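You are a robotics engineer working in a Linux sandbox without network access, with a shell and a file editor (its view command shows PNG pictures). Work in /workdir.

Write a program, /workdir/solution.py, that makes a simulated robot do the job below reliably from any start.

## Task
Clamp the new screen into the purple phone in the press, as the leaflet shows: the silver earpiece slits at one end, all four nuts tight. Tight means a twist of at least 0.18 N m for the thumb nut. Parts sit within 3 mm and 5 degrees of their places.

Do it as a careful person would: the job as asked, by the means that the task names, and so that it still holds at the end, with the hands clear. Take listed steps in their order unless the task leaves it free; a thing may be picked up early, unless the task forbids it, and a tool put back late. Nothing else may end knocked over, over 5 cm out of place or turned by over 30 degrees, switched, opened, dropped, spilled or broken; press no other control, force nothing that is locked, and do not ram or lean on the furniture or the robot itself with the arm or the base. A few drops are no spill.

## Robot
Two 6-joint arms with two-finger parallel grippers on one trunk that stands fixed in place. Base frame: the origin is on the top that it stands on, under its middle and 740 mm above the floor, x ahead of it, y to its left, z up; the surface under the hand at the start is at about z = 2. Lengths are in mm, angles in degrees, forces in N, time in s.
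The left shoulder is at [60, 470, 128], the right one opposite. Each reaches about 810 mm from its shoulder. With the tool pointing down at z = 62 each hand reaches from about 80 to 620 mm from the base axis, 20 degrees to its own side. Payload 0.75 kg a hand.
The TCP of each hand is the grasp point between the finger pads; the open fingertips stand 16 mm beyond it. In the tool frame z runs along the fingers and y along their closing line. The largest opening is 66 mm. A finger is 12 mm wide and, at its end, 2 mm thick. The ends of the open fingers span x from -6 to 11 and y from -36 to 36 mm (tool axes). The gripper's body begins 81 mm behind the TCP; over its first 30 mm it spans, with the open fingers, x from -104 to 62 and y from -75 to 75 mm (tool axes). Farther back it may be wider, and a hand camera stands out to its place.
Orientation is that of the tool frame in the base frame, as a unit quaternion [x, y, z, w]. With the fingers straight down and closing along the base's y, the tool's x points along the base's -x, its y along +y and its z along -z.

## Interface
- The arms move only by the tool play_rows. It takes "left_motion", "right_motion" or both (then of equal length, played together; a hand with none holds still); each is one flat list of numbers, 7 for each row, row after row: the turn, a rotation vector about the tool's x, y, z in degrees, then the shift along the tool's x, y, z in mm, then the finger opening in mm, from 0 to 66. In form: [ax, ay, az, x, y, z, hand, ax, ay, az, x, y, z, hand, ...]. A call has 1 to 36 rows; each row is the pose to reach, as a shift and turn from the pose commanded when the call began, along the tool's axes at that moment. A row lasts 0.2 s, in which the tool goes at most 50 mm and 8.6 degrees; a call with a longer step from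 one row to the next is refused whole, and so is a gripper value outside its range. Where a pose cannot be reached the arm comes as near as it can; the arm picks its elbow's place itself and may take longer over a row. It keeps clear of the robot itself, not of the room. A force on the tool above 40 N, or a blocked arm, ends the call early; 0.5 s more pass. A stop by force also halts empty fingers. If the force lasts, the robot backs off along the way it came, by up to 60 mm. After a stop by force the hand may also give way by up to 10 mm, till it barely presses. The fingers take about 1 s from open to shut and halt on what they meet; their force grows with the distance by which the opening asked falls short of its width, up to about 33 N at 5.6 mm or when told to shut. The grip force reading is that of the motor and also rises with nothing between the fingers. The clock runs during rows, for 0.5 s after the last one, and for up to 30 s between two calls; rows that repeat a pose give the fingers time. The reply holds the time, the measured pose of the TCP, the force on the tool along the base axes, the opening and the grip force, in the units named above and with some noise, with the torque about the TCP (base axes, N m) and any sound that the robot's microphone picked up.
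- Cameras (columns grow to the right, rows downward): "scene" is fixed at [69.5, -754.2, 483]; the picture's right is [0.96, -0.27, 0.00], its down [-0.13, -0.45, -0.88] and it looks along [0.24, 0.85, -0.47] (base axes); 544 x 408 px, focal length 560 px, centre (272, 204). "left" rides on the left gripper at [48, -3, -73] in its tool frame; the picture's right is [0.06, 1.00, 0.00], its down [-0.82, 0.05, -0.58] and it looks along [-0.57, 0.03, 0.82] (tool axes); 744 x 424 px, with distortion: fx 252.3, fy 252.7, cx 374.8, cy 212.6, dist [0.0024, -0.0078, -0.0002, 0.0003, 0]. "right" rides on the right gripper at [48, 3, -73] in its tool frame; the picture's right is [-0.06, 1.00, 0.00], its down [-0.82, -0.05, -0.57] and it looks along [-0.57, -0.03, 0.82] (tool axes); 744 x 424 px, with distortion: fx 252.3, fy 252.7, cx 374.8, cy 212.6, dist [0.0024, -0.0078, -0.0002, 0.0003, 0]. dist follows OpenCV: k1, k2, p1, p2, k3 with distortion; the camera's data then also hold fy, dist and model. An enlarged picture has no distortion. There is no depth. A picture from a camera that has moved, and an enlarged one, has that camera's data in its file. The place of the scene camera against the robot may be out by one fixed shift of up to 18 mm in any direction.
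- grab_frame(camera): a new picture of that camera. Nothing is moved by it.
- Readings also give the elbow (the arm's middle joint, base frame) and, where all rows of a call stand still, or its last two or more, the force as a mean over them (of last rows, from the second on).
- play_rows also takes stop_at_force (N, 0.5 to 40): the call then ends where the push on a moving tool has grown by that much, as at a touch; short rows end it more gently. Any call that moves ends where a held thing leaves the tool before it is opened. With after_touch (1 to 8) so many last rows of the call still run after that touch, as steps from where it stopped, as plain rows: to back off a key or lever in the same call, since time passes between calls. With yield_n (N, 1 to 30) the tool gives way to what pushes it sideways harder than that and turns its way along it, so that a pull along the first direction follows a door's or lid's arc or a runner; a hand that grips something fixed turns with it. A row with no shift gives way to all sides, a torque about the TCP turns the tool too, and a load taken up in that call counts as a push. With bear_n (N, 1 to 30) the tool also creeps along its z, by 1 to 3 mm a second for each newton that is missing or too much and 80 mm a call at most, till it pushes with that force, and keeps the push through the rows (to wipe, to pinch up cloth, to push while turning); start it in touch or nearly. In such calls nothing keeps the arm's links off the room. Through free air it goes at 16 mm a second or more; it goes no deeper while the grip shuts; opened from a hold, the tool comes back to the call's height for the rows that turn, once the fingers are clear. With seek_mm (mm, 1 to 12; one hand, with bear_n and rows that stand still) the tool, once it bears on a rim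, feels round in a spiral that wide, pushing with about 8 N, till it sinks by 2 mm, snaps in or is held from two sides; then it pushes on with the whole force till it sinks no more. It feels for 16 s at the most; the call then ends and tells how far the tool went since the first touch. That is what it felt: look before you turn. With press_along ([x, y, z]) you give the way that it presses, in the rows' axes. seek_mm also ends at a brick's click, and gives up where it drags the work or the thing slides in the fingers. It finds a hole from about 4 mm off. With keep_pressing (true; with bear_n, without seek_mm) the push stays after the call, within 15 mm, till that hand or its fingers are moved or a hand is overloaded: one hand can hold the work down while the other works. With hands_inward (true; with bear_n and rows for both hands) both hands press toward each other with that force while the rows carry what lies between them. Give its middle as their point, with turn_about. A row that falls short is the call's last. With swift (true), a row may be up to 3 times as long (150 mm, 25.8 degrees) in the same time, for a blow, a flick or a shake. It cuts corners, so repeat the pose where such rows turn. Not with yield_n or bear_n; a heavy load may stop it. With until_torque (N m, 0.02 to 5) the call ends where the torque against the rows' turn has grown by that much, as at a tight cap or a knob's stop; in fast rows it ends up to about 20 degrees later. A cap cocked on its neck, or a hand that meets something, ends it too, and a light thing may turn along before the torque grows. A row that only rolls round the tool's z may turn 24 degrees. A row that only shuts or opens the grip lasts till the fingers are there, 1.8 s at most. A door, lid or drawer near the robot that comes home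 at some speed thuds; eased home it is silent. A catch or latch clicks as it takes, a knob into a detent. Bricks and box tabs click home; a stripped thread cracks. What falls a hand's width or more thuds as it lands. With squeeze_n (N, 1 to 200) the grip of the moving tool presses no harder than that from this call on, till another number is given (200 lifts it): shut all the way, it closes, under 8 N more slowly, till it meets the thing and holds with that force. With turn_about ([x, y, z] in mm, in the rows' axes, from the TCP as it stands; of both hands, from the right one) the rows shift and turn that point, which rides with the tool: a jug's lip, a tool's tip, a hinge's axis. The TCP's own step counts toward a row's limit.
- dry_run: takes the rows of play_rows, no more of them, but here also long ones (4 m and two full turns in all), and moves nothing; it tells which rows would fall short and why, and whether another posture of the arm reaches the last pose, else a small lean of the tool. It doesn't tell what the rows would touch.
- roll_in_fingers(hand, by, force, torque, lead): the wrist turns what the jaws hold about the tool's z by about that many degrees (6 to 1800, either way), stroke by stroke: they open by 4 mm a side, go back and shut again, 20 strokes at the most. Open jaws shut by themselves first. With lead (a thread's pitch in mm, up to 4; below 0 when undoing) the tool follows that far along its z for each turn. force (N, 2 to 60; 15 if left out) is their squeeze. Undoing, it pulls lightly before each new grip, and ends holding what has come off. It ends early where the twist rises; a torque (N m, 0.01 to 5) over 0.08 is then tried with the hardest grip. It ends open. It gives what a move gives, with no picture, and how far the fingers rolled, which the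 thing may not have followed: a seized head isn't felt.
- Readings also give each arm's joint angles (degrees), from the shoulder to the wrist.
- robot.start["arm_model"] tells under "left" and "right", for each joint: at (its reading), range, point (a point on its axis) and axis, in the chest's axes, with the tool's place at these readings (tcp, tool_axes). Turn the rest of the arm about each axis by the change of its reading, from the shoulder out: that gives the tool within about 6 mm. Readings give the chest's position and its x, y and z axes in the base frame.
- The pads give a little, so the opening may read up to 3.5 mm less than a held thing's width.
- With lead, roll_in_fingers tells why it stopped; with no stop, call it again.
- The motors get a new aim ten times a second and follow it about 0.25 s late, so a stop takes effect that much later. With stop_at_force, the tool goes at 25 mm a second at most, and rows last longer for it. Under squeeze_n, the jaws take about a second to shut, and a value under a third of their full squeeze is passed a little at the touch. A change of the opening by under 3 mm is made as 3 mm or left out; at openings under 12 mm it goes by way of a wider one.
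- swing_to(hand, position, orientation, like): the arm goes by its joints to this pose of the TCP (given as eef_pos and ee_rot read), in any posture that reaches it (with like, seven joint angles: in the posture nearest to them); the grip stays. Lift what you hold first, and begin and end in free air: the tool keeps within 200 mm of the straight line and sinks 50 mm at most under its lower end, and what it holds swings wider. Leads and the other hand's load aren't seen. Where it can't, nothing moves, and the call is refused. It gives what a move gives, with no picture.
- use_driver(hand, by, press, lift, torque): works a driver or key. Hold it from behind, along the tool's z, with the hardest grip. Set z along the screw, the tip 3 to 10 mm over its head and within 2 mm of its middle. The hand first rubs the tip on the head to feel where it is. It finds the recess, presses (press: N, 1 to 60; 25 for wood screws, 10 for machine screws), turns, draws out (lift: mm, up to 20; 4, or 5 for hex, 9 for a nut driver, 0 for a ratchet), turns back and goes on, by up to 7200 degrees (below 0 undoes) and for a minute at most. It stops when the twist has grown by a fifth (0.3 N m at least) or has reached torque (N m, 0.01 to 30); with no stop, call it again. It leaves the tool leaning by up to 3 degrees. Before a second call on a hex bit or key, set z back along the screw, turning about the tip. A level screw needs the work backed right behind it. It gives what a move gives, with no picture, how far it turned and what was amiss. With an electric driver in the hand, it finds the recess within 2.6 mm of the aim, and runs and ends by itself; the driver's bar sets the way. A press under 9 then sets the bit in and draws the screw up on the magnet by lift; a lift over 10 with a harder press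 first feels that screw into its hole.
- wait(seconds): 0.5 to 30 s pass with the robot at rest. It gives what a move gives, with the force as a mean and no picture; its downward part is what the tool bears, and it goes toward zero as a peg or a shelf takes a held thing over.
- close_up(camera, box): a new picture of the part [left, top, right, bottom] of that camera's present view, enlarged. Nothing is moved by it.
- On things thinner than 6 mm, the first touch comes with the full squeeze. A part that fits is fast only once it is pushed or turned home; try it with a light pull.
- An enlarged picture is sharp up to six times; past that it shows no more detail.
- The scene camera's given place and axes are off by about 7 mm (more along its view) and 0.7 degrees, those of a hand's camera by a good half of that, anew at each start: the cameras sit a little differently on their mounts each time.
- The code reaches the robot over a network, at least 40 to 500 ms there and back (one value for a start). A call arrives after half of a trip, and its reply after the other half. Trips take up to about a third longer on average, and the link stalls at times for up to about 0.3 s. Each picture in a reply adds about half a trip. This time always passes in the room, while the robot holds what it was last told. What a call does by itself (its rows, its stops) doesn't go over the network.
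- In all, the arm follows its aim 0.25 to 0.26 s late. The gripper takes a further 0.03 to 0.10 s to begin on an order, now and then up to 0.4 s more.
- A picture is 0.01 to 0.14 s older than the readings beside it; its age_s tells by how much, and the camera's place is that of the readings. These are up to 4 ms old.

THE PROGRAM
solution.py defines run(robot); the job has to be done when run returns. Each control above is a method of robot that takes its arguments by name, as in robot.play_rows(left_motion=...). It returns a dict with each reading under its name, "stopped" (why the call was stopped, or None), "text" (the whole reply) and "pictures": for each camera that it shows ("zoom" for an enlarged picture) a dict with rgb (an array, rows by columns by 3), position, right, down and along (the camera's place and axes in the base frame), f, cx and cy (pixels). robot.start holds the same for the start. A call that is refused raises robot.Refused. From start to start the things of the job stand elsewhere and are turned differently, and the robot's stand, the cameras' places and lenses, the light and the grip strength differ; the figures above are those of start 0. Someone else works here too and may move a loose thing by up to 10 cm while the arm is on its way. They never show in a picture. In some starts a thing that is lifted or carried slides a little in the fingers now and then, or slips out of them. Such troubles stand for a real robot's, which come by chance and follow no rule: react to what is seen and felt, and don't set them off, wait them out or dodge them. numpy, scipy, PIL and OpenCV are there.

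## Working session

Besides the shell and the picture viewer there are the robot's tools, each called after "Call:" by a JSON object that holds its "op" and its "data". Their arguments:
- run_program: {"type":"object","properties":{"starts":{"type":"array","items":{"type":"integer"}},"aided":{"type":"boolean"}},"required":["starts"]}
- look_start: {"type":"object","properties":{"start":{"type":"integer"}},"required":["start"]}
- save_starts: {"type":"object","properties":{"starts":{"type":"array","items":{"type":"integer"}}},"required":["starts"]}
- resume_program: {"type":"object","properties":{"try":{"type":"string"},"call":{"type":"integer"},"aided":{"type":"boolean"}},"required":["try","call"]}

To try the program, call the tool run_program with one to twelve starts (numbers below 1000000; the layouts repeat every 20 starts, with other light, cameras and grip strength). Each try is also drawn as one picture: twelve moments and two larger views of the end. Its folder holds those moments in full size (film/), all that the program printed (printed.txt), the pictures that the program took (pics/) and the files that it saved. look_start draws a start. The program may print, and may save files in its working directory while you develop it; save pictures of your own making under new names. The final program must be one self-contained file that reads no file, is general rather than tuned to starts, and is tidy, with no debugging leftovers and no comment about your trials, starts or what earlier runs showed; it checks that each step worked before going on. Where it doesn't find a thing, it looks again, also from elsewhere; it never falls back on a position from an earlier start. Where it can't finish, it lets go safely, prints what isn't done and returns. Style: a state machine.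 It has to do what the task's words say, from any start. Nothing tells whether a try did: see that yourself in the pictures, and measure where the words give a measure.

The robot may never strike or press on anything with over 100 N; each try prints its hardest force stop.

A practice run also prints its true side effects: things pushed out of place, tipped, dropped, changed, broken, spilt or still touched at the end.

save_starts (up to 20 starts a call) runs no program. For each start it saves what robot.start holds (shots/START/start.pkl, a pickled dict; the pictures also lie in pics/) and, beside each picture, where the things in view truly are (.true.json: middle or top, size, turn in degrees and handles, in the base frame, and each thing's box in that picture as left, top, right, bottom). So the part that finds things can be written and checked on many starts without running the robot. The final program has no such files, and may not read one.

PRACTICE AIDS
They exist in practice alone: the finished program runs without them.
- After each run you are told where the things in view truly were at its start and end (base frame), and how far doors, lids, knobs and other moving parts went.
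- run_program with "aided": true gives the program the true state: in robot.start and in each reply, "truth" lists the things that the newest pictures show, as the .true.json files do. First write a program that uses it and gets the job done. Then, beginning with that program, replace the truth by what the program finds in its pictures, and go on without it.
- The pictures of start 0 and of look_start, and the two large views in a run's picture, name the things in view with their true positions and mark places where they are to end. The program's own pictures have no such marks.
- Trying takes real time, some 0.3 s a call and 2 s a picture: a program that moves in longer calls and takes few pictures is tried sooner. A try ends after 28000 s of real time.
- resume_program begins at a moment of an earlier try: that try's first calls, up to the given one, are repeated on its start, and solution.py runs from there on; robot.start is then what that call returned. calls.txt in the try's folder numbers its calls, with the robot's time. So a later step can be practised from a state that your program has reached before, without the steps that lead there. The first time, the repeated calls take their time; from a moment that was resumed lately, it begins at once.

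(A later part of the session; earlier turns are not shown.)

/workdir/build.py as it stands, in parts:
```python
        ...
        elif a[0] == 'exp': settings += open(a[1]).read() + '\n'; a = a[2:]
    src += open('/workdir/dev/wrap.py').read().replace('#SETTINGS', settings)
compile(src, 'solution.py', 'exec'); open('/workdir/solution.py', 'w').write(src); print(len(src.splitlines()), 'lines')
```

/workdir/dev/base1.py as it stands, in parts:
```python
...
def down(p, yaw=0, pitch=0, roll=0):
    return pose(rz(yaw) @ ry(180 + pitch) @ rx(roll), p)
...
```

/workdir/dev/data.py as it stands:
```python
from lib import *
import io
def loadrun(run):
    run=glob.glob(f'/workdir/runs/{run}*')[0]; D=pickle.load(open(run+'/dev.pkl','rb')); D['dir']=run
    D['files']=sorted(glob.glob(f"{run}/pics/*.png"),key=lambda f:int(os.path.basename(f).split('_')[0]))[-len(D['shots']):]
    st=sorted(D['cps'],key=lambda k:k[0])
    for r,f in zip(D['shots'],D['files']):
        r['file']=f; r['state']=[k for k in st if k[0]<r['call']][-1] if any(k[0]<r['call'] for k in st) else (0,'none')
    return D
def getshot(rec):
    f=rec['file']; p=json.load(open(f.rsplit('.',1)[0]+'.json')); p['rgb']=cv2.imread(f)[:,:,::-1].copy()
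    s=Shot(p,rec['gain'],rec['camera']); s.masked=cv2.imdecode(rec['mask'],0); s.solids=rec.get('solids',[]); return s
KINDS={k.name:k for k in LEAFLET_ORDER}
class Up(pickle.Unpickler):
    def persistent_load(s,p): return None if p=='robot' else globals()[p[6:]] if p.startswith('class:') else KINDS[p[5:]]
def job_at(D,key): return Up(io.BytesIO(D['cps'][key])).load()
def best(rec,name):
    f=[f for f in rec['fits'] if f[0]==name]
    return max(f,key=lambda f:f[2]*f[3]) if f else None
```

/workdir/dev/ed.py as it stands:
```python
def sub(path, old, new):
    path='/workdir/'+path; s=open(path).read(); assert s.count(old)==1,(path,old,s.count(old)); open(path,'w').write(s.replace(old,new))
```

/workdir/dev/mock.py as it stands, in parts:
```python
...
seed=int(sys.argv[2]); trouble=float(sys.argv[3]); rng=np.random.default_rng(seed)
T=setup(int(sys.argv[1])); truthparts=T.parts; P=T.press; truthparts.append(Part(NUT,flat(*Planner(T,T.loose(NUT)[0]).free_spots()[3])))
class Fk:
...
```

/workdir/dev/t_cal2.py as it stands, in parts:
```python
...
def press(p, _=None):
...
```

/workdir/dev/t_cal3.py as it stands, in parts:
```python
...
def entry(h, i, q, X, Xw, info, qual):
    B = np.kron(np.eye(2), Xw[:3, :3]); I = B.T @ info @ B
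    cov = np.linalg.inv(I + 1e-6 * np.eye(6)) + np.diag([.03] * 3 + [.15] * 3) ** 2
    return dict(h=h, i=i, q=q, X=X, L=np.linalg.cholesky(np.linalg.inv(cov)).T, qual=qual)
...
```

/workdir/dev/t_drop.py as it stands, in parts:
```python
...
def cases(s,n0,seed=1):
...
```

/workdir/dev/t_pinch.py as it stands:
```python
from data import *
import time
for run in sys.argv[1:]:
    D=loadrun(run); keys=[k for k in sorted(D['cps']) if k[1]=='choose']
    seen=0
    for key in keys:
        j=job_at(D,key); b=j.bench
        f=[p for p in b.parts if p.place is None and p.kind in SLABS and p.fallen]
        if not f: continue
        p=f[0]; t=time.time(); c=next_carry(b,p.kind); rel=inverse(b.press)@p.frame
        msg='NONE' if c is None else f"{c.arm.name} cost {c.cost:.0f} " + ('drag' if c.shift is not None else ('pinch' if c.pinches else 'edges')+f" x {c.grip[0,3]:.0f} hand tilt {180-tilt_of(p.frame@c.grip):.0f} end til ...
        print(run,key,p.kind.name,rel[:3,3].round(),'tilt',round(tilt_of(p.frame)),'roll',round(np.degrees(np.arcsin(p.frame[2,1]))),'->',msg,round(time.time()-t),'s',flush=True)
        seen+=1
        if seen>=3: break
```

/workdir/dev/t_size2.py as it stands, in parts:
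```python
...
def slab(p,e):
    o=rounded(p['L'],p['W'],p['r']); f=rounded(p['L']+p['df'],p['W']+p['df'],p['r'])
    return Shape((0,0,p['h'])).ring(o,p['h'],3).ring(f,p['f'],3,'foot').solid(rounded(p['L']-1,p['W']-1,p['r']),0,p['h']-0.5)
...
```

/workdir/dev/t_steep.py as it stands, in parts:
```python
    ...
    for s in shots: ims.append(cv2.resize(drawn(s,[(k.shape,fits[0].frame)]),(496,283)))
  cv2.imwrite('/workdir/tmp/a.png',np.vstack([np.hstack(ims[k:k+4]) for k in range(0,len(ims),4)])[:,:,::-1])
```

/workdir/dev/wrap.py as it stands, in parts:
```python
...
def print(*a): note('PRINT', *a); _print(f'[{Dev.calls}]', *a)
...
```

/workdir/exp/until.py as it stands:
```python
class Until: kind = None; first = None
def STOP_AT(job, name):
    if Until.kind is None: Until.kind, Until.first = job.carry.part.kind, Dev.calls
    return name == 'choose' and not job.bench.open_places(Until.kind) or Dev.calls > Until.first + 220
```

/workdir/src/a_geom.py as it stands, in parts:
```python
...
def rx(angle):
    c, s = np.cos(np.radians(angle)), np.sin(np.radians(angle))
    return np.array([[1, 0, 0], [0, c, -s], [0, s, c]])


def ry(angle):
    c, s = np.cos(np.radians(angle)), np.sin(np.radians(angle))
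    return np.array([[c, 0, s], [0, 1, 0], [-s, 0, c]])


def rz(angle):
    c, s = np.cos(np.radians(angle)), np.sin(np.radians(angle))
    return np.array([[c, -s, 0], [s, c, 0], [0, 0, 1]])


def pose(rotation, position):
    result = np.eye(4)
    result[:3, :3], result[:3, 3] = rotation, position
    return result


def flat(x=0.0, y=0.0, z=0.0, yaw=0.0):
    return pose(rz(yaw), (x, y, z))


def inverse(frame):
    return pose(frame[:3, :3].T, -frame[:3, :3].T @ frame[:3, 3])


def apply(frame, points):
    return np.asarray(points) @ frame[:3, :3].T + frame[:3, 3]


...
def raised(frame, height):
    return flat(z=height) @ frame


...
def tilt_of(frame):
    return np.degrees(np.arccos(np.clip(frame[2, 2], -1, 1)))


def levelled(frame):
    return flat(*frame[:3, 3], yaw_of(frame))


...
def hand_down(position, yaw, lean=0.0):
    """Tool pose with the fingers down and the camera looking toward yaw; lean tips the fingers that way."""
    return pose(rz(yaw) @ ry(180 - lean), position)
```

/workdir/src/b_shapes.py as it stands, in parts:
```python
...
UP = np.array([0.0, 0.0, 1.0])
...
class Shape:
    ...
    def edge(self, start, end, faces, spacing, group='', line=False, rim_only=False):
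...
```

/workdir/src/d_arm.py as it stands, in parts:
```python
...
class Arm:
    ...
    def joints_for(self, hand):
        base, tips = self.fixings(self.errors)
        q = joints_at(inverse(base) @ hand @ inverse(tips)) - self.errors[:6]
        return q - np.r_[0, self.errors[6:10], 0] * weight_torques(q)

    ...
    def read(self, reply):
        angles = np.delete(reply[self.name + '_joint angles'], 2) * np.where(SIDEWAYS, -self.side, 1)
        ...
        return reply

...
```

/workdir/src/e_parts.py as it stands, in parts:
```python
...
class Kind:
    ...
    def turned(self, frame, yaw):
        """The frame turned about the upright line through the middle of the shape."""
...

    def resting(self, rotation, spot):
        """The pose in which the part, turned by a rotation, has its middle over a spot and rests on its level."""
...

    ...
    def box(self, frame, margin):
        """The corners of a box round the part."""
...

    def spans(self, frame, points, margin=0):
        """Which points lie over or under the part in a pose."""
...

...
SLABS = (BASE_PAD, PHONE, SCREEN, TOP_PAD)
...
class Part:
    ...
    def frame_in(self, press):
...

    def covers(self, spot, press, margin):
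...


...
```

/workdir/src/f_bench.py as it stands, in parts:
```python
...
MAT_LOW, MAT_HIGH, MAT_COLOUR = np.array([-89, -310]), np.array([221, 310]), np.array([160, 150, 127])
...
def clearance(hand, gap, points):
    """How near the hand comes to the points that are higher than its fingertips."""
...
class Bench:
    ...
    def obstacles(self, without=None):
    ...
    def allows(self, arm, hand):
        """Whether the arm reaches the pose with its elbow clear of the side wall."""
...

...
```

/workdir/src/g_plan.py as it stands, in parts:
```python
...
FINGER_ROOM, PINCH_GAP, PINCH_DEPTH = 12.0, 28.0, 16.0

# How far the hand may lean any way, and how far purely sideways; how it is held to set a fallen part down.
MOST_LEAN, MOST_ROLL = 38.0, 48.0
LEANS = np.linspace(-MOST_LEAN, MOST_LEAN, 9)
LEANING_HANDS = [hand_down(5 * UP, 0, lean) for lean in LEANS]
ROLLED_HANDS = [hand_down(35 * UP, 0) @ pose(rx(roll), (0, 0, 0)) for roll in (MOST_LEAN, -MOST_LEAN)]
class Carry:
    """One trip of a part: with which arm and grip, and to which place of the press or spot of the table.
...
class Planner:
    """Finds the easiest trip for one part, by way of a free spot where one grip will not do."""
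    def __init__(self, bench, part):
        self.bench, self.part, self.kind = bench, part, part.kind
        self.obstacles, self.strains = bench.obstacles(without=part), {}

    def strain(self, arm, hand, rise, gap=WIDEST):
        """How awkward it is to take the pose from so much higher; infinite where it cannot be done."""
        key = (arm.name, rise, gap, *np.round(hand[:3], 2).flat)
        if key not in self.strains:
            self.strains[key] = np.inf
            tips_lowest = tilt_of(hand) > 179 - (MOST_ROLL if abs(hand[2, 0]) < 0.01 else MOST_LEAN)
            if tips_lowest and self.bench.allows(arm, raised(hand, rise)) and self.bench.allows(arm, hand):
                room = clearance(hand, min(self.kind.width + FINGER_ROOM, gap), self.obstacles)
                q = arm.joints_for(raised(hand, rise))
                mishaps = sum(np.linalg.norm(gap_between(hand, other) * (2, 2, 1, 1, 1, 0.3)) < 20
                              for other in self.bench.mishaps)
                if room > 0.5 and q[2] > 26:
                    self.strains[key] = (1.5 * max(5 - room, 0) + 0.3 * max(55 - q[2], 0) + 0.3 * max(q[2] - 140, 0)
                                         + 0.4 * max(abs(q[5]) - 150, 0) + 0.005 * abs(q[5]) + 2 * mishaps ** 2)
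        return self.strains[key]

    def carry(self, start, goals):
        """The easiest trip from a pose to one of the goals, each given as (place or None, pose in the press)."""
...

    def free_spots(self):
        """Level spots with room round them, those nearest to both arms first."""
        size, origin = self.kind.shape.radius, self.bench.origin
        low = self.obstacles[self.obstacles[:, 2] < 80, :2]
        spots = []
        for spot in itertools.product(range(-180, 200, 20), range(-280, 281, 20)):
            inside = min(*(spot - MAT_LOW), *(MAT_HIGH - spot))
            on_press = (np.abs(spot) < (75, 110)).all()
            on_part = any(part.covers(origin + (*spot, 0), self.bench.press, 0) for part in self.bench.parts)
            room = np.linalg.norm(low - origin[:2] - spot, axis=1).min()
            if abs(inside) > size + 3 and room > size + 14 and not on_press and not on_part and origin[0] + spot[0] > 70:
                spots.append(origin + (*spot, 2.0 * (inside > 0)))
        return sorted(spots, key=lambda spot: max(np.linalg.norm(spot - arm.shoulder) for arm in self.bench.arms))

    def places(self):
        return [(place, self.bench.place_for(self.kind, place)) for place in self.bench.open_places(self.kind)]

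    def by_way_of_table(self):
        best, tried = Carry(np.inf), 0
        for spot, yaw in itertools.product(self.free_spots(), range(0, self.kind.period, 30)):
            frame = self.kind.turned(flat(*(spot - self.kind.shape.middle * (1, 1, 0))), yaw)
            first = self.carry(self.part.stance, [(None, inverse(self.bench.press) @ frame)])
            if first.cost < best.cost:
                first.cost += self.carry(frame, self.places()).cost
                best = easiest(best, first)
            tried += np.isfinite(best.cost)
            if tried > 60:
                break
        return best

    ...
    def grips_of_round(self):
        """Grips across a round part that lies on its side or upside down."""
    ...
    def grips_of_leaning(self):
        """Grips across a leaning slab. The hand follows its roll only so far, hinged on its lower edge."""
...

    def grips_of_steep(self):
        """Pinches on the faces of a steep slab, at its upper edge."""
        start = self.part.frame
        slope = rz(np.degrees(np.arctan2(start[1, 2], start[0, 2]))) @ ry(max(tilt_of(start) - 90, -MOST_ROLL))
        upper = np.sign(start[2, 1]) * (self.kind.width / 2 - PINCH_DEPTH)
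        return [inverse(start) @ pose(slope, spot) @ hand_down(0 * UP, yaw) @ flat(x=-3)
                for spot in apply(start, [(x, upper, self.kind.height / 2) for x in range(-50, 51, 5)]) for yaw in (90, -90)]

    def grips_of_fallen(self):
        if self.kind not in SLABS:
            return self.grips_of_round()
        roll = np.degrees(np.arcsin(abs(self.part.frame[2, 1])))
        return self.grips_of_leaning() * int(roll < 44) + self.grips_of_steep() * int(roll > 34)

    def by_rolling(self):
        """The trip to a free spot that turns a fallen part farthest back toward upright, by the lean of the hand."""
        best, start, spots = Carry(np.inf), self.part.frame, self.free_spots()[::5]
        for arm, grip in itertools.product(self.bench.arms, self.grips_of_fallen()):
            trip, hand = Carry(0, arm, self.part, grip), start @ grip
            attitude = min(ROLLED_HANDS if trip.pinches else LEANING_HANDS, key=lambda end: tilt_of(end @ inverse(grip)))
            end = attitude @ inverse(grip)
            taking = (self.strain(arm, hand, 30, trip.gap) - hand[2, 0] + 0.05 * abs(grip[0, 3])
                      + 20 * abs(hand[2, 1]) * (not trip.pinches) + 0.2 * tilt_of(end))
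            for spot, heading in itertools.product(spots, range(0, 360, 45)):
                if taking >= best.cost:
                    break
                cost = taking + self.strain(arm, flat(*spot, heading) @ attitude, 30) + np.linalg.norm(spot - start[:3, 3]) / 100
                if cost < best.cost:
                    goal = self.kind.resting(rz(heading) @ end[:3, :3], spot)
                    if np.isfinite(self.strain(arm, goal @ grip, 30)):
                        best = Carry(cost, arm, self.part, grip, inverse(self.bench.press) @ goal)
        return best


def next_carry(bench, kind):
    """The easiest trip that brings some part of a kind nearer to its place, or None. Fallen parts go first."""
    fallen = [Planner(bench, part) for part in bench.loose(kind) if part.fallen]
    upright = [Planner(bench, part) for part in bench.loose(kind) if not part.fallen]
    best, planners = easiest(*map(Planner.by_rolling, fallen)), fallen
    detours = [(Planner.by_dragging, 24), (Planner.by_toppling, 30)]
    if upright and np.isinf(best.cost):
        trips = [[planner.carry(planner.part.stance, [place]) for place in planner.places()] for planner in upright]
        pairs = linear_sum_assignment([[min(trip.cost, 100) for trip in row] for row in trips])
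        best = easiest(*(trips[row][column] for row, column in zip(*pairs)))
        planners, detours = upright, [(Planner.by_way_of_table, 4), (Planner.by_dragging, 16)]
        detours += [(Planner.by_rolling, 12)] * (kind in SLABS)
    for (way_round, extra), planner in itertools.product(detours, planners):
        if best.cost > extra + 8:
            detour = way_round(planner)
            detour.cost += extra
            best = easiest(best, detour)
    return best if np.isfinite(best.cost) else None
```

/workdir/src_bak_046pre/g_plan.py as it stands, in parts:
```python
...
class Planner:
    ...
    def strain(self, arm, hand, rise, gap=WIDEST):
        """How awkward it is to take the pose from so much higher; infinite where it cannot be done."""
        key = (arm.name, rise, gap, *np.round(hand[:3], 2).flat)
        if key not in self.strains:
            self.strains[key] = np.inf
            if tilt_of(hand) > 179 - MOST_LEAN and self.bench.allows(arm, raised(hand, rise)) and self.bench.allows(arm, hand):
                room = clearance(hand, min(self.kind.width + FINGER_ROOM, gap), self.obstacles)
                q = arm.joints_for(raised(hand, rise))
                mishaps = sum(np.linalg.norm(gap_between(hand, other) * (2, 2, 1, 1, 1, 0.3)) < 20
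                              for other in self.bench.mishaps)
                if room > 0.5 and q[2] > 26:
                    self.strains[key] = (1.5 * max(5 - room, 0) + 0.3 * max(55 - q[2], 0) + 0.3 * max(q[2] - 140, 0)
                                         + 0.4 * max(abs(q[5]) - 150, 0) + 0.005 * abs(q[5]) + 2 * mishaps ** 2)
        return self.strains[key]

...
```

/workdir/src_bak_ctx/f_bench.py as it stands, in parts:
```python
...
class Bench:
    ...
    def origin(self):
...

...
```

```bash
cd /workdir/dev; cat > t_p2.py <<'EOF'
from data import *
D=loadrun(sys.argv[1]); j=job_at(D,(int(sys.argv[2]),'choose')); b=j.bench
p=[p for p in b.parts if p.place is None and p.kind in SLABS and p.fallen][0]; P=Planner(b,p)
print('spots',len(P.free_spots()),[ (s-b.origin)[:2] for s in P.free_spots()[::5]][:8], 'grips',len(P.grips_of_fallen()))
for arm in b.arms:
    rows=[]
    for g in P.grips_of_fallen():
        h=p.frame@g; t=Carry(0,arm,p,g)
        rows.append((P.strain(arm,h,30,t.gap),round(g[0,3]),t.pinches,round(180-tilt_of(h)),b.allows(arm,h),b.allows(arm,raised(h,30)),round(clearance(h,min(t.gap,66),P.obstacles),1),arm.joints_for(h).round()))
    rows.sort(key=lambda r:(r[0],-r[4]-r[5],-r[6]))
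    for r in rows[:3]: print(arm.name,r)
    print('  ends',sum(np.isfinite(P.strain(arm,flat(*s,hd)@a,30)) for s in P.free_spots()[::5] for hd in range(0,360,45) for a in ROLLED_HANDS))
EOF
python3 t_p2.py 044_start74 268; python3 t_p2.py 044_start79 224;  python3 t_p2.py 044_start75 254; python3 t_p2.py 044_start75 276
```

```text
spots 23 [array([-160.,  -40.]), array([-160.,    0.]), array([-180.,   40.]), array([-160.,   80.]), array([-180.,  140.])] grips 42
spots 0 [] grips 42
spots 0 [] grips 756
spots 0 [] grips 756Traceback (most recent call last):
  File "/workdir/dev/t_p2.py", line 10, in <module>
    rows.sort(key=lambda r:(r[0],-r[4]-r[5],-r[6]))
    ~~~~~~~~~^^^^^^^^^^^^^^^^^^^^^^^^^^^^^^^^^^^^^^
  File "/workdir/dev/t_p2.py", line 10, in <lambda>
    rows.sort(key=lambda r:(r[0],-r[4]-r[5],-r[6]))
                                 ^^^^^
TypeError: The numpy boolean negative, the `-` operator, is not supported, use the `~` operator or the logical_not function instead.
Traceback (most recent call last):
  File "/workdir/dev/t_p2.py", line 10, in <module>
    rows.sort(key=lambda r:(r[0],-r[4]-r[5],-r[6]))
    ~~~~~~~~~^^^^^^^^^^^^^^^^^^^^^^^^^^^^^^^^^^^^^^
  File "/workdir/dev/t_p2.py", line 10, in <lambda>
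    rows.sort(key=lambda r:(r[0],-r[4]-r[5],-r[6]))
                                 ^^^^^
TypeError: The numpy boolean negative, the `-` operator, is not supported, use the `~` operator or the logical_not function instead.
Traceback (most recent call last):
  File "/workdir/dev/t_p2.py", line 10, in <module>
    rows.sort(key=lambda r:(r[0],-r[4]-r[5],-r[6]))
    ~~~~~~~~~^^^^^^^^^^^^^^^^^^^^^^^^^^^^^^^^^^^^^^
  File "/workdir/dev/t_p2.py", line 10, in <lambda>
    rows.sort(key=lambda r:(r[0],-r[4]-r[5],-r[6]))
                                 ^^^^^
TypeError: The numpy boolean negative, the `-` operator, is not supported, use the `~` operator or the logical_not function instead.
Traceback (most recent call last):
  File "/workdir/dev/t_p2.py", line 10, in <module>
    rows.sort(key=lambda r:(r[0],-r[4]-r[5],-r[6]))
    ~~~~~~~~~^^^^^^^^^^^^^^^^^^^^^^^^^^^^^^^^^^^^^^
  File "/workdir/dev/t_p2.py", line 10, in <lambda>
    rows.sort(key=lambda r:(r[0],-r[4]-r[5],-r[6]))
                                 ^^^^^
TypeError: The numpy boolean negative, the `-` operator, is not supported, use the `~` operator or the logical_not function instead.
```

```bash
cd /workdir/dev; cat > t_room.py <<'EOF'
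from t_drop import *
ims=[]
for s in range(20):
    B,p=next(cases(s,1)); p.frame=B.press@flat(46,0,30,90)@pose(rx(50),(0,0,0)); P=Planner(B,p); k=p.kind
    low=P.obstacles[P.obstacles[:,2]<80]; n=[0,0]; im=np.full((330,260,3),255,np.uint8)
    px=lambda q:(int((q[0]-B.origin[0]+220)/2),int((330-(q[1]-B.origin[1]))/2))
    for q in low: cv2.circle(im,px(q),0,(0,0,0),-1)
    cv2.rectangle(im,px(B.origin[:2]+MAT_LOW),px(B.origin[:2]+MAT_HIGH),(200,200,100))
    for spot in itertools.product(range(-180,200,20),range(-280,281,20)):
        if B.origin[0]+spot[0]<=70: continue
        for yaw in range(0,180,45):
            F=flat(*(B.origin+(*spot,0)),yaw)
            if k.spans(F,low,14).any(): continue
            c=k.box(F,3)[:,:2]-B.origin[:2]; ins=((c>MAT_LOW)&(c<MAT_HIGH)).all(1); level=ins.all() or not ins.any()
            n[int(level)]+=1; cv2.circle(im,px(F[:2,3]),2+int(level),(0,160,0) if level else (0,0,255),-1 if level else 1)
    cv2.putText(im,f'{s}: {len(P.free_spots())} {n[1]} {n[0]}',(2,14),0,0.5,(255,0,0)); ims.append(im); print(s,len(P.free_spots()),n[::-1],end=' | ')
cv2.imwrite('/workdir/tmp/a.png',np.vstack([np.hstack(ims[k:k+7]+[ims[0]*0+255]*(7-len(ims[k:k+7]))) for k in range(0,20,7)]))
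EOF
python3 t_room.py
```

```text
0 10 [79, 101] | 1 0 [5, 63] | 2 13 [102, 172] | 3 12 [93, 71] | 4 3 [29, 30] | 5 7 [74, 128] | 6 8 [55, 31] | 7 0 [7, 20] | 8 13 [112, 127] | 9 8 [83, 91] | 10 0 [11, 51] | 11 9 [89, 81] | 12 0 [5, 93] | 13 0 [11, 117] | 14 9 [97, 76] | 15 0 [0, 41] | 16 27 [153, 36] | 17 26 [144, 124] | 18 20 [138, 115] | 19 0 [7, 93] | 
```

View /workdir/tmp/a.png

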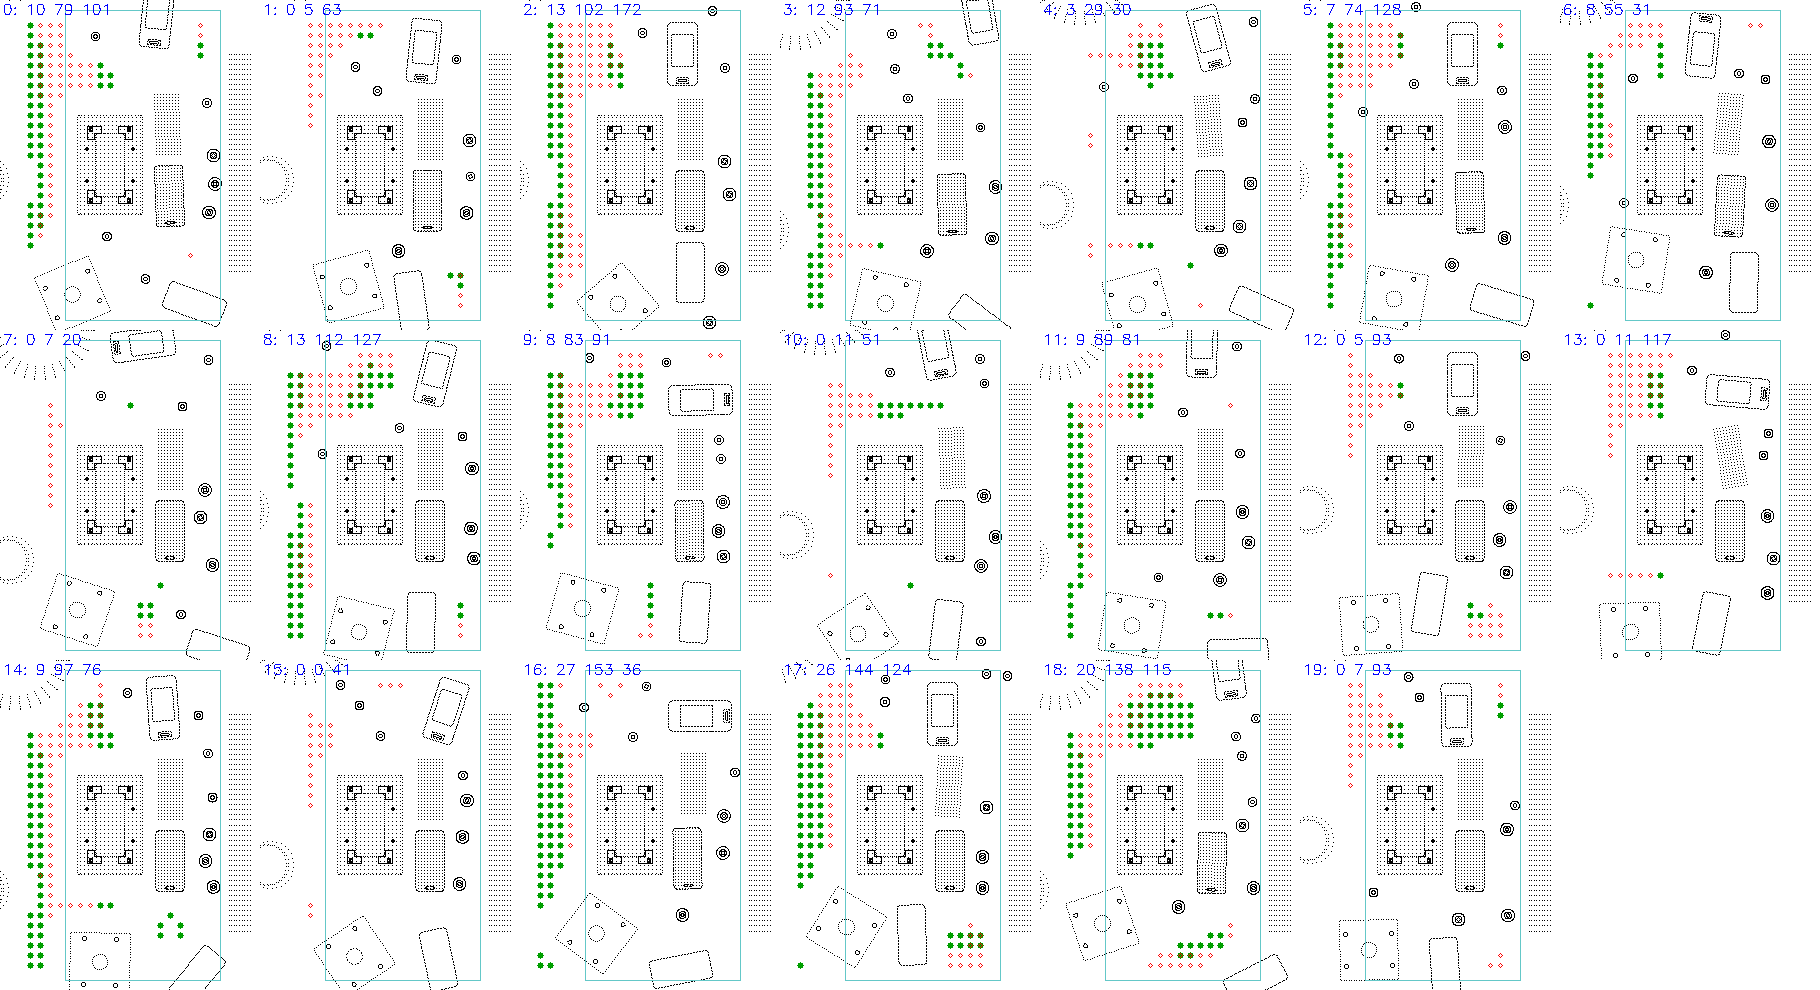

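```bash
cd /workdir/dev; python3 - <<'EOF'
from ed import sub
s=open('/workdir/src/g_plan.py').read()
sub('src/g_plan.py', s[s.index("    def free_spots(self):"):s.index("    def places(self):")], """    def free_spots(self):
        \"\"\"Spots that may take the part, each with a cost if it is tight or on the mat's edge; the best come first.\"\"\"
        size, origin, spots = self.kind.shape.radius, self.bench.origin, []
        for spot in itertools.product(range(-180, 200, 20), range(-280, 281, 20)):
            inside = min(*(spot - MAT_LOW), *(MAT_HIGH - spot))
            on_press = (np.abs(spot) < (75, 110)).all()
            on_part = any(part.covers(origin + (*spot, 0), self.bench.press, 0) for part in self.bench.parts)
            room = np.linalg.norm(self.low[:, :2] - origin[:2] - spot, axis=1).min()
            if room > min(size + 14, 48) and not on_press and not on_part and origin[0] + spot[0] > 70:
                spots.append((origin + (*spot, 2.0 * (inside > 0)), 3 * (room < size + 14) + 5 * (abs(inside) < size + 3)))
        return sorted(spots, key=lambda entry: (entry[1], max(np.linalg.norm(entry[0] - arm.shoulder) for arm in self.bench.arms)))

    def has_room(self, frame):
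        \"\"\"Whether the part can lie flat at a pose, with room for the fingers beside it.\"\"\"
        return self.kind.shape.radius < 34 or not self.kind.spans(levelled(frame), self.low, np.array([8, 18])).any()

""")
sub('src/g_plan.py', """        self.obstacles, self.strains = bench.obstacles(without=part), {}
""", """        self.obstacles, self.strains = bench.obstacles(without=part), {}
        self.low = self.obstacles[self.obstacles[:, 2] < 80]
""")
sub('src/g_plan.py', """        for spot, yaw in itertools.product(self.free_spots(), range(0, self.kind.period, 30)):
            frame = self.kind.turned(flat(*(spot - self.kind.shape.middle * (1, 1, 0))), yaw)
            first = self.carry(self.part.stance, [(None, inverse(self.bench.press) @ frame)])
            if first.cost < best.cost:
                first.cost += self.carry(frame, self.places()).cost
""", """        for (spot, extra), yaw in itertools.product(self.free_spots(), range(0, self.kind.period, 30)):
            frame = self.kind.turned(flat(*(spot - self.kind.shape.middle * (1, 1, 0))), yaw)
            first = self.carry(self.part.stance, [(None, inverse(self.bench.press) @ frame)] * self.has_room(frame))
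            if first.cost + extra < best.cost:
                first.cost += extra + self.carry(frame, self.places()).cost
""")
s=open('/workdir/src/g_plan.py').read()
sub('src/g_plan.py', s[s.index("    def grips_of_fallen(self):"):s.index("def next_carry")], """    def grips_of_fallen(self):
        if self.kind not in SLABS:
            return self.grips_of_round()
        roll = np.degrees(np.arcsin(abs(self.part.frame[2, 1])))
        return (self.grips_of_leaning() if roll < 44 else []) + (self.grips_of_steep() if roll > 34 else [])

    def by_rolling(self):
        \"\"\"The trip to a free spot that turns a fallen part farthest back toward upright, by the lean of the hand.\"\"\"
        best, start = Carry(np.inf), self.part.frame
        landings = [(spot, heading, extra + np.linalg.norm(spot - start[:3, 3]) / 100) for spot, extra in self.free_spots()
                    for heading in range(0, 360, 45) if self.has_room(flat(*spot, heading))]
        landings = sorted(landings[::1 + 2 * (len(landings) // 600)], key=lambda landing: landing[2])
        for arm, grip in itertools.product(self.bench.arms, self.grips_of_fallen()):
            trip, hand = Carry(0, arm, self.part, grip), start @ grip
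            attitude = min(ROLLED_HANDS if trip.pinches else LEANING_HANDS, key=lambda end: tilt_of(end @ inverse(grip)))
            end = attitude @ inverse(grip)
            taking = (self.strain(arm, hand, 30, trip.gap) - hand[2, 0] + 0.05 * abs(grip[0, 3])
                      + 20 * abs(hand[2, 1]) * (not trip.pinches) + 0.2 * tilt_of(end))
            for spot, heading, extra in landings:
                if taking + extra >= best.cost:
                    break
                cost = taking + extra + self.strain(arm, flat(*spot, heading) @ attitude, 30)
                if cost < best.cost:
                    rotation = rz(heading) @ end[:3, :3]
                    goal = self.kind.resting(rotation, spot + self.kind.width / 4 * rotation[:, 2] * (1, 1, 0))
                    if np.isfinite(self.strain(arm, goal @ grip, 30)):
                        best = Carry(cost, arm, self.part, grip, inverse(self.bench.press) @ goal)
        return best


""")
sub('dev/mock.py',"free_spots()[3])","free_spots()[3][0])")
EOF
(python3 t_pinch.py 044_start73 044_start74 044_start75 > /tmp/p1.txt & python3 t_pinch.py 044_start79 044_start80 044_start81 042_start63 > /tmp/p2.txt; wait); cat /tmp/p1.txt /tmp/p2.txt
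```

```text
044_start73 (195, 'choose') base pad [62. 28. 11.] tilt 65 roll 65 -> left cost 18 pinch x -18 hand tilt 25 end tilt 52 at [-30. 200.   8.] 1 s
044_start73 (208, 'choose') base pad [53. 23. 12.] tilt 66 roll 66 -> left cost 18 pinch x -13 hand tilt 24 end tilt 52 at [-30. 200.   8.] 1 s
044_start74 (268, 'choose') base pad [58. 34.  3.] tilt 61 roll -61 -> NONE 1 s
044_start75 (254, 'choose') base pad [14. 86.  9.] tilt 23 roll 1 -> left cost 7 edges x 2 hand tilt 23 end tilt 1 at [-120.  160.  -18.] 2 s
044_start75 (268, 'choose') base pad [15. 86.  9.] tilt 24 roll 1 -> left cost 7 edges x 2 hand tilt 24 end tilt 1 at [-120.  160.  -18.] 2 s
044_start75 (276, 'choose') base pad [11. 78.  9.] tilt 18 roll 18 -> left cost 14 edges x -22 hand tilt 14 end tilt 4 at [-121.  160.  -16.] 2 s
044_start79 (224, 'choose') base pad [25. 23. 21.] tilt 45 roll -45 -> left cost 18 pinch x -13 hand tilt 45 end tilt 52 at [-88. 180.   8.] 1 s
044_start80 (253, 'choose') base pad [61. 31.  2.] tilt 60 roll -60 -> NONE 1 s
044_start81 (213, 'choose') base pad [60. 35. 13.] tilt 66 roll -66 -> left cost 18 pinch x -12 hand tilt 24 end tilt 52 at [-113.  160.    6.] 1 s
044_start81 (230, 'choose') base pad [50. 35. 13.] tilt 69 roll -69 -> left cost 19 pinch x -17 hand tilt 21 end tilt 52 at [-113.  160.    7.] 1 s
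044_start81 (264, 'choose') base pad [63. 34. 10.] tilt 58 roll 58 -> left cost 20 pinch x 37 hand tilt 32 end tilt 52 at [-113.  160.    5.] 1 s
042_start63 (273, 'choose') screen [ 75. -46.  -3.] tilt 23 roll -23 -> left cost 13 edges x -43 hand tilt 19 end tilt 4 at [-160.  -22.  -16.] 4 s
```

```bash
cd /workdir/dev; sed -i 's/-r\[4\]-r\[5\]/-int(r[4])-int(r[5])/; s/^print(.spots.*$/print("press",b.origin,"spots",len(P.free_spots()))/; s/flat(\*s,hd)@a,30)) for s in/flat(*s,hd)@a,30)) for s,_ in/' t_p2.py; python3 t_p2.py 044_start74 268; python3 t_p2.py 044_start80 253
```

```text
press [256.75 127.42   0.  ] spots 138
left (inf, -47, np.True_, 29, np.True_, np.True_, np.float64(0.0), array([-61.,   3., 129.,  43.,  42.,  -1.]))
left (inf, -42, np.True_, 29, np.True_, np.True_, np.float64(0.0), array([-61.,   4., 128.,  43.,  43.,  -1.]))
left (inf, -37, np.True_, 29, np.True_, np.True_, np.float64(0.0), array([-62.,   5., 127.,  42.,  43.,  -1.]))
  ends 199
right (inf, -53, np.True_, 29, np.False_, np.False_, np.float64(0.0), array([ 79.,  71.,  11., -29.,  91., -15.]))
right (inf, -47, np.True_, 29, np.False_, np.False_, np.float64(0.0), array([ 79.,  71.,  11., -29.,  91., 164.]))
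right (inf, -48, np.True_, 29, np.False_, np.False_, np.float64(0.0), array([ 79.,  71.,  11., -29.,  91., -15.]))
  ends 84
press [249.46  34.36   0.  ] spots 106
left (inf, -47, np.True_, 30, np.True_, np.True_, np.float64(0.0), array([-69.,  16., 110.,  35.,  47.,  -4.]))
left (inf, -42, np.True_, 30, np.True_, np.True_, np.float64(0.0), array([-69.,  16., 109.,  35.,  47.,  -4.]))
left (inf, -37, np.True_, 30, np.True_, np.True_, np.float64(0.0), array([-70.,  17., 108.,  34.,  48.,  -3.]))
  ends 175
right (inf, -37, np.True_, 30, np.True_, np.True_, np.float64(0.0), array([ 76.,  59.,  34., -30.,  82., 163.]))
right (inf, -38, np.True_, 30, np.True_, np.True_, np.float64(0.0), array([ 76.,  61.,  30., -31.,  84., -17.]))
right (inf, -32, np.True_, 30, np.True_, np.True_, np.float64(0.0), array([ 76.,  56.,  38., -30.,  80., 164.]))
  ends 50
```

```bash
cd /workdir/dev; cat >> t_p2.py <<'EOF'
for g in P.grips_of_fallen()[12:32:4]:
    h=p.frame@g; pts=P.obstacles; near=pts[np.linalg.norm(pts-h[:3,3],axis=1)<130]
    bad=[q for q in near if clearance(h,28,q[None])<0.5]
    print(round(g[0,3]),(inverse(b.press)@h)[:3,3].round(),len(bad),apply(inverse(b.press),bad[::max(1,len(bad)//4)]).round().tolist() if bad else '',apply(inverse(h),bad[:1]).round() if bad else '')
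print([(q.kind.name,q.place,(inverse(b.press)@q.frame_in(b.press))[:3,3].round().tolist()) for q in b.parts if np.abs((inverse(b.press)@q.frame_in(b.press))[:2,3]).max()<100])
EOF
python3 t_p2.py 044_start74 268 | tail -6 | cut -c1-400
```

```text
-23 [54. 57. 16.] 54 [[-44.0, 33.0, 50.0], [-44.0, 34.0, 46.0], [-48.0, 34.0, 46.0], [-49.0, 31.0, 40.0], [42.0, 51.0, 11.0]] [[ 24.  70. -77.]]
-13 [54. 47. 16.] 76 [[48.0, 33.0, 50.0], [-44.0, 34.0, 46.0], [-49.0, 32.0, 43.0], [-46.0, 29.0, 46.0]] [[ 14. -11. -32.]]
-3 [54. 37. 16.] 69 [[48.0, 33.0, 50.0], [-44.0, 34.0, 43.0], [-48.0, 34.0, 46.0], [-48.0, 30.0, 43.0], [-43.0, 32.0, 46.0]] [[  4. -11. -32.]]
7 [54. 27. 16.] 69 [[48.0, 33.0, 50.0], [-44.0, 34.0, 43.0], [-48.0, 34.0, 46.0], [-48.0, 30.0, 43.0], [-43.0, 32.0, 46.0]] [[ -6. -11. -32.]]
17 [54. 17. 16.] 67 [[48.0, 31.0, 50.0], [-44.0, 34.0, 46.0], [-48.0, 34.0, 46.0], [-48.0, 30.0, 40.0], [-43.0, 31.0, 46.0]] [[-14. -11. -32.]]
[('corner stop', 0, [38.0, 71.0, 0.0]), ('corner stop', 2, [-38.0, -71.0, 0.0]), ('corner stop', 3, [38.0, -71.0, 0.0]), ('corner stop', 1, [-37.0, 71.0, 0.0]), ('base pad', None, [58.0, 34.0, 3.0])]
```

```bash
cd /workdir/dev; python3 - <<'EOF'
from ed import sub
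s=open('/workdir/src/g_plan.py').read()
sub('src/g_plan.py', s[s.index("    def grips_of_steep(self):"):s.index("    def grips_of_fallen(self):")], """    def grips_of_steep(self):
        \"\"\"Pinches on the faces of a steep slab, at its upper edge. The hand may stand a little steeper than the slab.\"\"\"
        start = self.part.frame
        bearing = np.degrees(np.arctan2(start[1, 2], start[0, 2]))
        slopes = [rz(bearing) @ ry(np.clip(tilt_of(start) + lag - 90, -MOST_ROLL, 0)) for lag in (0, 10)]
        upper = np.sign(start[2, 1]) * (self.kind.width / 2 - PINCH_DEPTH)
        spots = apply(start, [(x, upper, self.kind.height / 2) for x in range(-50, 51, 5)])
        return [inverse(start) @ pose(slope, spot) @ hand_down(0 * UP, yaw) @ flat(x=-3)
                for slope in slopes for spot in spots for yaw in (90, -90)]

""")
EOF
(python3 t_pinch.py 044_start73 044_start74 > /tmp/p1.txt & python3 t_pinch.py 044_start79 044_start80 044_start81  > /tmp/p2.txt; wait); cat /tmp/p1.txt /tmp/p2.txt; for s in 73 74 75 77 79 80 81; do python3 - <<EOF
from data import *
D=loadrun('044_start$s'); print($s,[k[0] for k in sorted(D['cps']) if k[1]=='seek'][:12])
EOF
done; sed -n 70,120p wrap.py
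```

```text
044_start73 (195, 'choose') base pad [62. 28. 11.] tilt 65 roll 65 -> left cost 17 pinch x -18 hand tilt 15 end tilt 42 at [-31. 200.   5.] 1 s
044_start73 (208, 'choose') base pad [53. 23. 12.] tilt 66 roll 66 -> left cost 16 pinch x 2 hand tilt 14 end tilt 42 at [-31. 200.   4.] 1 s
044_start74 (268, 'choose') base pad [58. 34.  3.] tilt 61 roll -61 -> left cost 11 pinch x -2 hand tilt 19 end tilt 42 at [-11. 180.   4.] 1 s
044_start79 (224, 'choose') base pad [25. 23. 21.] tilt 45 roll -45 -> left cost 16 pinch x -13 hand tilt 35 end tilt 42 at [-87. 180.   4.] 1 s
044_start80 (253, 'choose') base pad [61. 31.  2.] tilt 60 roll -60 -> left cost 12 pinch x -2 hand tilt 20 end tilt 42 at [-155.   57.    2.] 1 s
044_start81 (213, 'choose') base pad [60. 35. 13.] tilt 66 roll -66 -> left cost 17 pinch x -17 hand tilt 14 end tilt 42 at [-114.  160.    2.] 1 s
044_start81 (230, 'choose') base pad [50. 35. 13.] tilt 69 roll -69 -> left cost 16 pinch x -2 hand tilt 11 end tilt 42 at [-114.  160.    4.] 1 s
044_start81 (264, 'choose') base pad [63. 34. 10.] tilt 58 roll 58 -> left cost 17 pinch x 17 hand tilt 22 end tilt 42 at [-114.  160.    2.] 1 s
73 [189]
74 [206]
75 [211, 270, 344]
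77 [197, 220]
79 [161, 218]
80 [208, 230]
81 [201, 252]
    if sys._getframe(1).f_code.co_name in ('inspect', 'insert'): note('  MIS', sys._getframe(1).f_code.co_name, kind.name, r, gap_between(frame, goal)[3:])
    return r
Kind.misplacement = _misplacement
_seated = screen_seat
def screen_seat(shot, phone):
    r = _seated(shot, phone); shot.rec['phone'] = phone; note('  SEATED', r); return r
patch(Job, 'see_bolt', lambda job, r, st, held: note('  BOLT', gap_between(r, job.bench.press)[3:5], 'q%.2f n%d' % Dev.shots[-1]['fits'][-1][2:4]))
patch(Job, 'twist_nut', lambda job, r, st: note('  TWIST', round(r, 2), 'friction', np.median(job.idle_twists or [0]), [round(100 * e[3][job.carry.arm.name + '_wrist_torque'][2]) for e in Dev.log if e[0] > st + 1][:-1]), lambda job: Dev.calls)
def _reach(job, r, st, place):
    arm = job.carry.arm; note('  NUT', place, 'height', None if r is None else round(r, 2), 'press', job.bench.press[:2, 3], 'strokes', job.strokes, 'round', job.rounds)
patch(Job, 'reach_nut', _reach, lambda job, place: 99)
def _state(name):
    def before(job):
        c = job.carry
        note('STATE', name, *((c.part.kind.name, c.arm.name, 'place', c.place, f'cost {c.cost:.1f}', 'lean', round(180 - tilt_of(c.grip)), 'shift', c.shift, 'at', c.grip[:2, 3]) if name == 'approach' else ()))
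        Dev.cps[(Dev.calls, name)] = freeze(job)
        if STOP_AT and STOP_AT(job, name): raise KeyboardInterrupt
    patch(Job, name, None, before)
STOP_AT = None; RESUME = []; EXPERIMENT = None
#SETTINGS
import inspect as _i
for _n in 'prepare measure_arms survey choose approach grasp bring align insert release inspect recover finish seek run_down tighten put_down drag'.split():
    if hasattr(Job, _n): _state(_n)
def run(robot):
    Dev.robot = Proxy(robot); t0 = time.time()
    try:
        if RESUME:
            st = robot.start; here = np.r_[st['left_eef_pos'], st['right_eef_pos'], st['t']] if 'left_eef_pos' in st else None
            Dev.calls, name, blob, _ = min(RESUME, key=lambda e: 0 if here is None else np.abs(here - e[3]).sum()); Dev.job = job = Up(io.BytesIO(zlib.decompress(base64.b64decode(blob)))).load()
            EXPERIMENT(job) if EXPERIMENT else job.run(getattr(job, name))
        else:
            Dev.job = job = Job(Dev.robot); job.run()
    except KeyboardInterrupt: pass
    except Exception: print(traceback.format_exc())
    finally:
        Dev.cps[(Dev.calls, 'end')] = freeze(Dev.job)
        _print('calls', Dev.calls, 'sim', round(Dev.t), 'real', round(time.time() - t0), 'cpu', round(time.process_time()))
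        open('notes.txt', 'w').write('\n'.join(Dev.lines) + '\n')
        pickle.dump(dict(log=Dev.log, shots=Dev.shots, cps=Dev.cps), open('dev.pkl', 'wb'))
```

```bash
cd /workdir/dev; python3 - <<'EOF'
from ed import sub
s=open('/workdir/src/g_plan.py').read()
sub('src/g_plan.py', s[s.index("    def grips_of_steep(self):"):s.index("    def grips_of_fallen(self):")], """    def grips_of_steep(self):
        \"\"\"Pinches on the faces of a steep slab, at its upper edge. The hand stands a little steeper than the slab.\"\"\"
        start = self.part.frame
        slope = rz(np.degrees(np.arctan2(start[1, 2], start[0, 2]))) @ ry(np.clip(tilt_of(start) - 82, -MOST_LEAN, 0))
        upper = np.sign(start[2, 1]) * (self.kind.width / 2 - PINCH_DEPTH)
        spots = apply(start, [(x, upper, self.kind.height / 2) for x in range(-50, 51, 5)])
        return [inverse(start) @ pose(slope, spot) @ hand_down(0 * UP, yaw) @ flat(x=-3) for spot in spots for yaw in (90, -90)]

""")
sub('src/g_plan.py', """            tips_lowest = tilt_of(hand) > 179 - (MOST_ROLL if abs(hand[2, 0]) < 0.01 else MOST_LEAN)
            if tips_lowest and self""", """            if tilt_of(hand) > 179 - MOST_LEAN and self""")
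sub('src/g_plan.py', """# How far the hand may lean any way, and how far purely sideways; how it is held to set a fallen part down.
MOST_LEAN, MOST_ROLL = 38.0, 48.0
""", """# How far the hand may lean, and the ways in which it may be held to set a fallen part down.
MOST_LEAN = 38.0
""")
sub('dev/wrap.py',"put_down drag'","put_down drag straddle'")
EOF
(python3 t_pinch.py 044_start73 044_start74 > /tmp/p1.txt & python3 t_pinch.py 044_start79 044_start80 044_start81  > /tmp/p2.txt; wait); cat /tmp/p1.txt /tmp/p2.txt | cut -c1-150; cd ..; python3 build.py resume 044_start73 189 seek resume 044_start74 206 seek resume 044_start75 211 seek resume 044_start77 197 seek resume 044_start79 218 seek resume 044_start80 230 seek resume 044_start81 201 seek exp exp/until.py
```

```text
044_start73 (195, 'choose') base pad [62. 28. 11.] tilt 65 roll 65 -> left cost 17 pinch x -18 hand tilt 17 end tilt 44 at [-31. 200.   5.] 1 s
044_start73 (208, 'choose') base pad [53. 23. 12.] tilt 66 roll 66 -> left cost 16 pinch x 2 hand tilt 16 end tilt 44 at [-31. 200.   5.] 1 s
044_start74 (268, 'choose') base pad [58. 34.  3.] tilt 61 roll -61 -> left cost 13 pinch x -2 hand tilt 21 end tilt 44 at [-11. 180.   4.] 1 s
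044_start79 (224, 'choose') base pad [25. 23. 21.] tilt 45 roll -45 -> left cost 17 pinch x -13 hand tilt 37 end tilt 44 at [-87. 180.   5.] 1 s
044_start80 (253, 'choose') base pad [61. 31.  2.] tilt 60 roll -60 -> left cost 18 pinch x -2 hand tilt 22 end tilt 44 at [-154.   57.    3.] 1 s
044_start81 (213, 'choose') base pad [60. 35. 13.] tilt 66 roll -66 -> left cost 17 pinch x -17 hand tilt 16 end tilt 44 at [-114.  160.    3.] 1 s
044_start81 (230, 'choose') base pad [50. 35. 13.] tilt 69 roll -69 -> left cost 17 pinch x -12 hand tilt 13 end tilt 44 at [-114.  160.    4.] 1 s
044_start81 (264, 'choose') base pad [63. 34. 10.] tilt 58 roll 58 -> left cost 17 pinch x 12 hand tilt 24 end tilt 44 at [-114.  160.    3.] 1 s
/workdir/runs/044_start73 (189, 'seek')
/workdir/runs/044_start74 (206, 'seek')
/workdir/runs/044_start75 (211, 'seek')
/workdir/runs/044_start77 (197, 'seek')
/workdir/runs/044_start79 (218, 'seek')
/workdir/runs/044_start80 (230, 'seek')
/workdir/runs/044_start81 (201, 'seek')
2060 lines
```

Call:
{"op": "resume_program", "data": {"try": "044_start73", "call": 189}}

```text
start 73: the program ran to its end; ended at 434 s after 62 calls; force stops 0; side effects: none; picture: runs/046_start73/film.png
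truly, at the start (base frame, mm): corner stop middle [116.0, 246.0, 8.0], turned 136.0 degrees; corner stop middle [176.0, 168.0, 8.0], turned -76.0 degrees; corner stop middle [106.0, 183.0, 7.0], turned 129.0 degrees; corner stop middle [208.0, 231.0, 8.0], turned 151.0 degrees; base pad middle [321.0, 106.0, 12.0], turned -81.0 degrees; glued phone body middle [335.0, 236.0, 6.0], turned -5.0 degrees; new screen middle [320.0, -42.0, 10.0], turned -90.0 degrees; top pad middle [283.0, -227.0, 6.0], turned -101.0 degrees; pressure plate middle [121.0, -244.0, 20.0], turned 2.0 degrees; nylon spacer middle [397.0, 153.0, 7.0], turned -129.0 degrees; nylon spacer middle [311.0, 350.0, 5.0], turned 176.0 degrees; nylon spacer middle [244.0, 279.0, 7.0], turned -82.0 degrees; nylon spacer middle [387.0, 109.0, 7.0], turned -77.0 degrees; thumb nut middle [395.0, -12.0, 9.0], turned 81.0 degrees; thumb nut middle [407.0, -97.0, 9.0], turned 178.0 degrees; thumb nut middle [395.0, -166.0, 9.0], turned -134.0 degrees
truly, at the end (base frame, mm): corner stop middle [169.0, -35.0, 24.0], turned 180.0 degrees; corner stop middle [232.0, -35.0, 24.0], turned -90.0 degrees; corner stop middle [231.0, 94.0, 24.0], turned 0.0 degrees; corner stop middle [169.0, 94.0, 24.0], turned 90.0 degrees; base pad middle [200.0, 30.0, 21.0], turned 90.0 degrees; glued phone body middle [335.0, 236.0, 6.0], turned -5.0 degrees; new screen middle [320.0, -42.0, 10.0], turned -90.0 degrees; top pad middle [283.0, -227.0, 6.0], turned -101.0 degrees; pressure plate middle [121.0, -244.0, 20.0], turned 2.0 degrees; nylon spacer middle [397.0, 153.0, 7.0], turned -129.0 degrees; nylon spacer middle [311.0, 350.0, 5.0], turned 176.0 degrees; nylon spacer middle [387.0, 109.0, 7.0], turned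 -77.0 degrees; thumb nut middle [395.0, -12.0, 9.0], turned 81.0 degrees; thumb nut middle [407.0, -97.0, 9.0], turned 178.0 degrees; thumb nut middle [395.0, -166.0, 9.0], turned -134.0 degrees; thumb nut middle [410.0, -231.0, 9.0], turned 149.0 degrees
[189] Looking for the base pad again.
[201] Setback in grasp: the fingers did not close on the base pad
[203] Looking for the base pad again.
[222] Looking for the base pad again.
calls 251 sim 433 real 235 cpu 36
```

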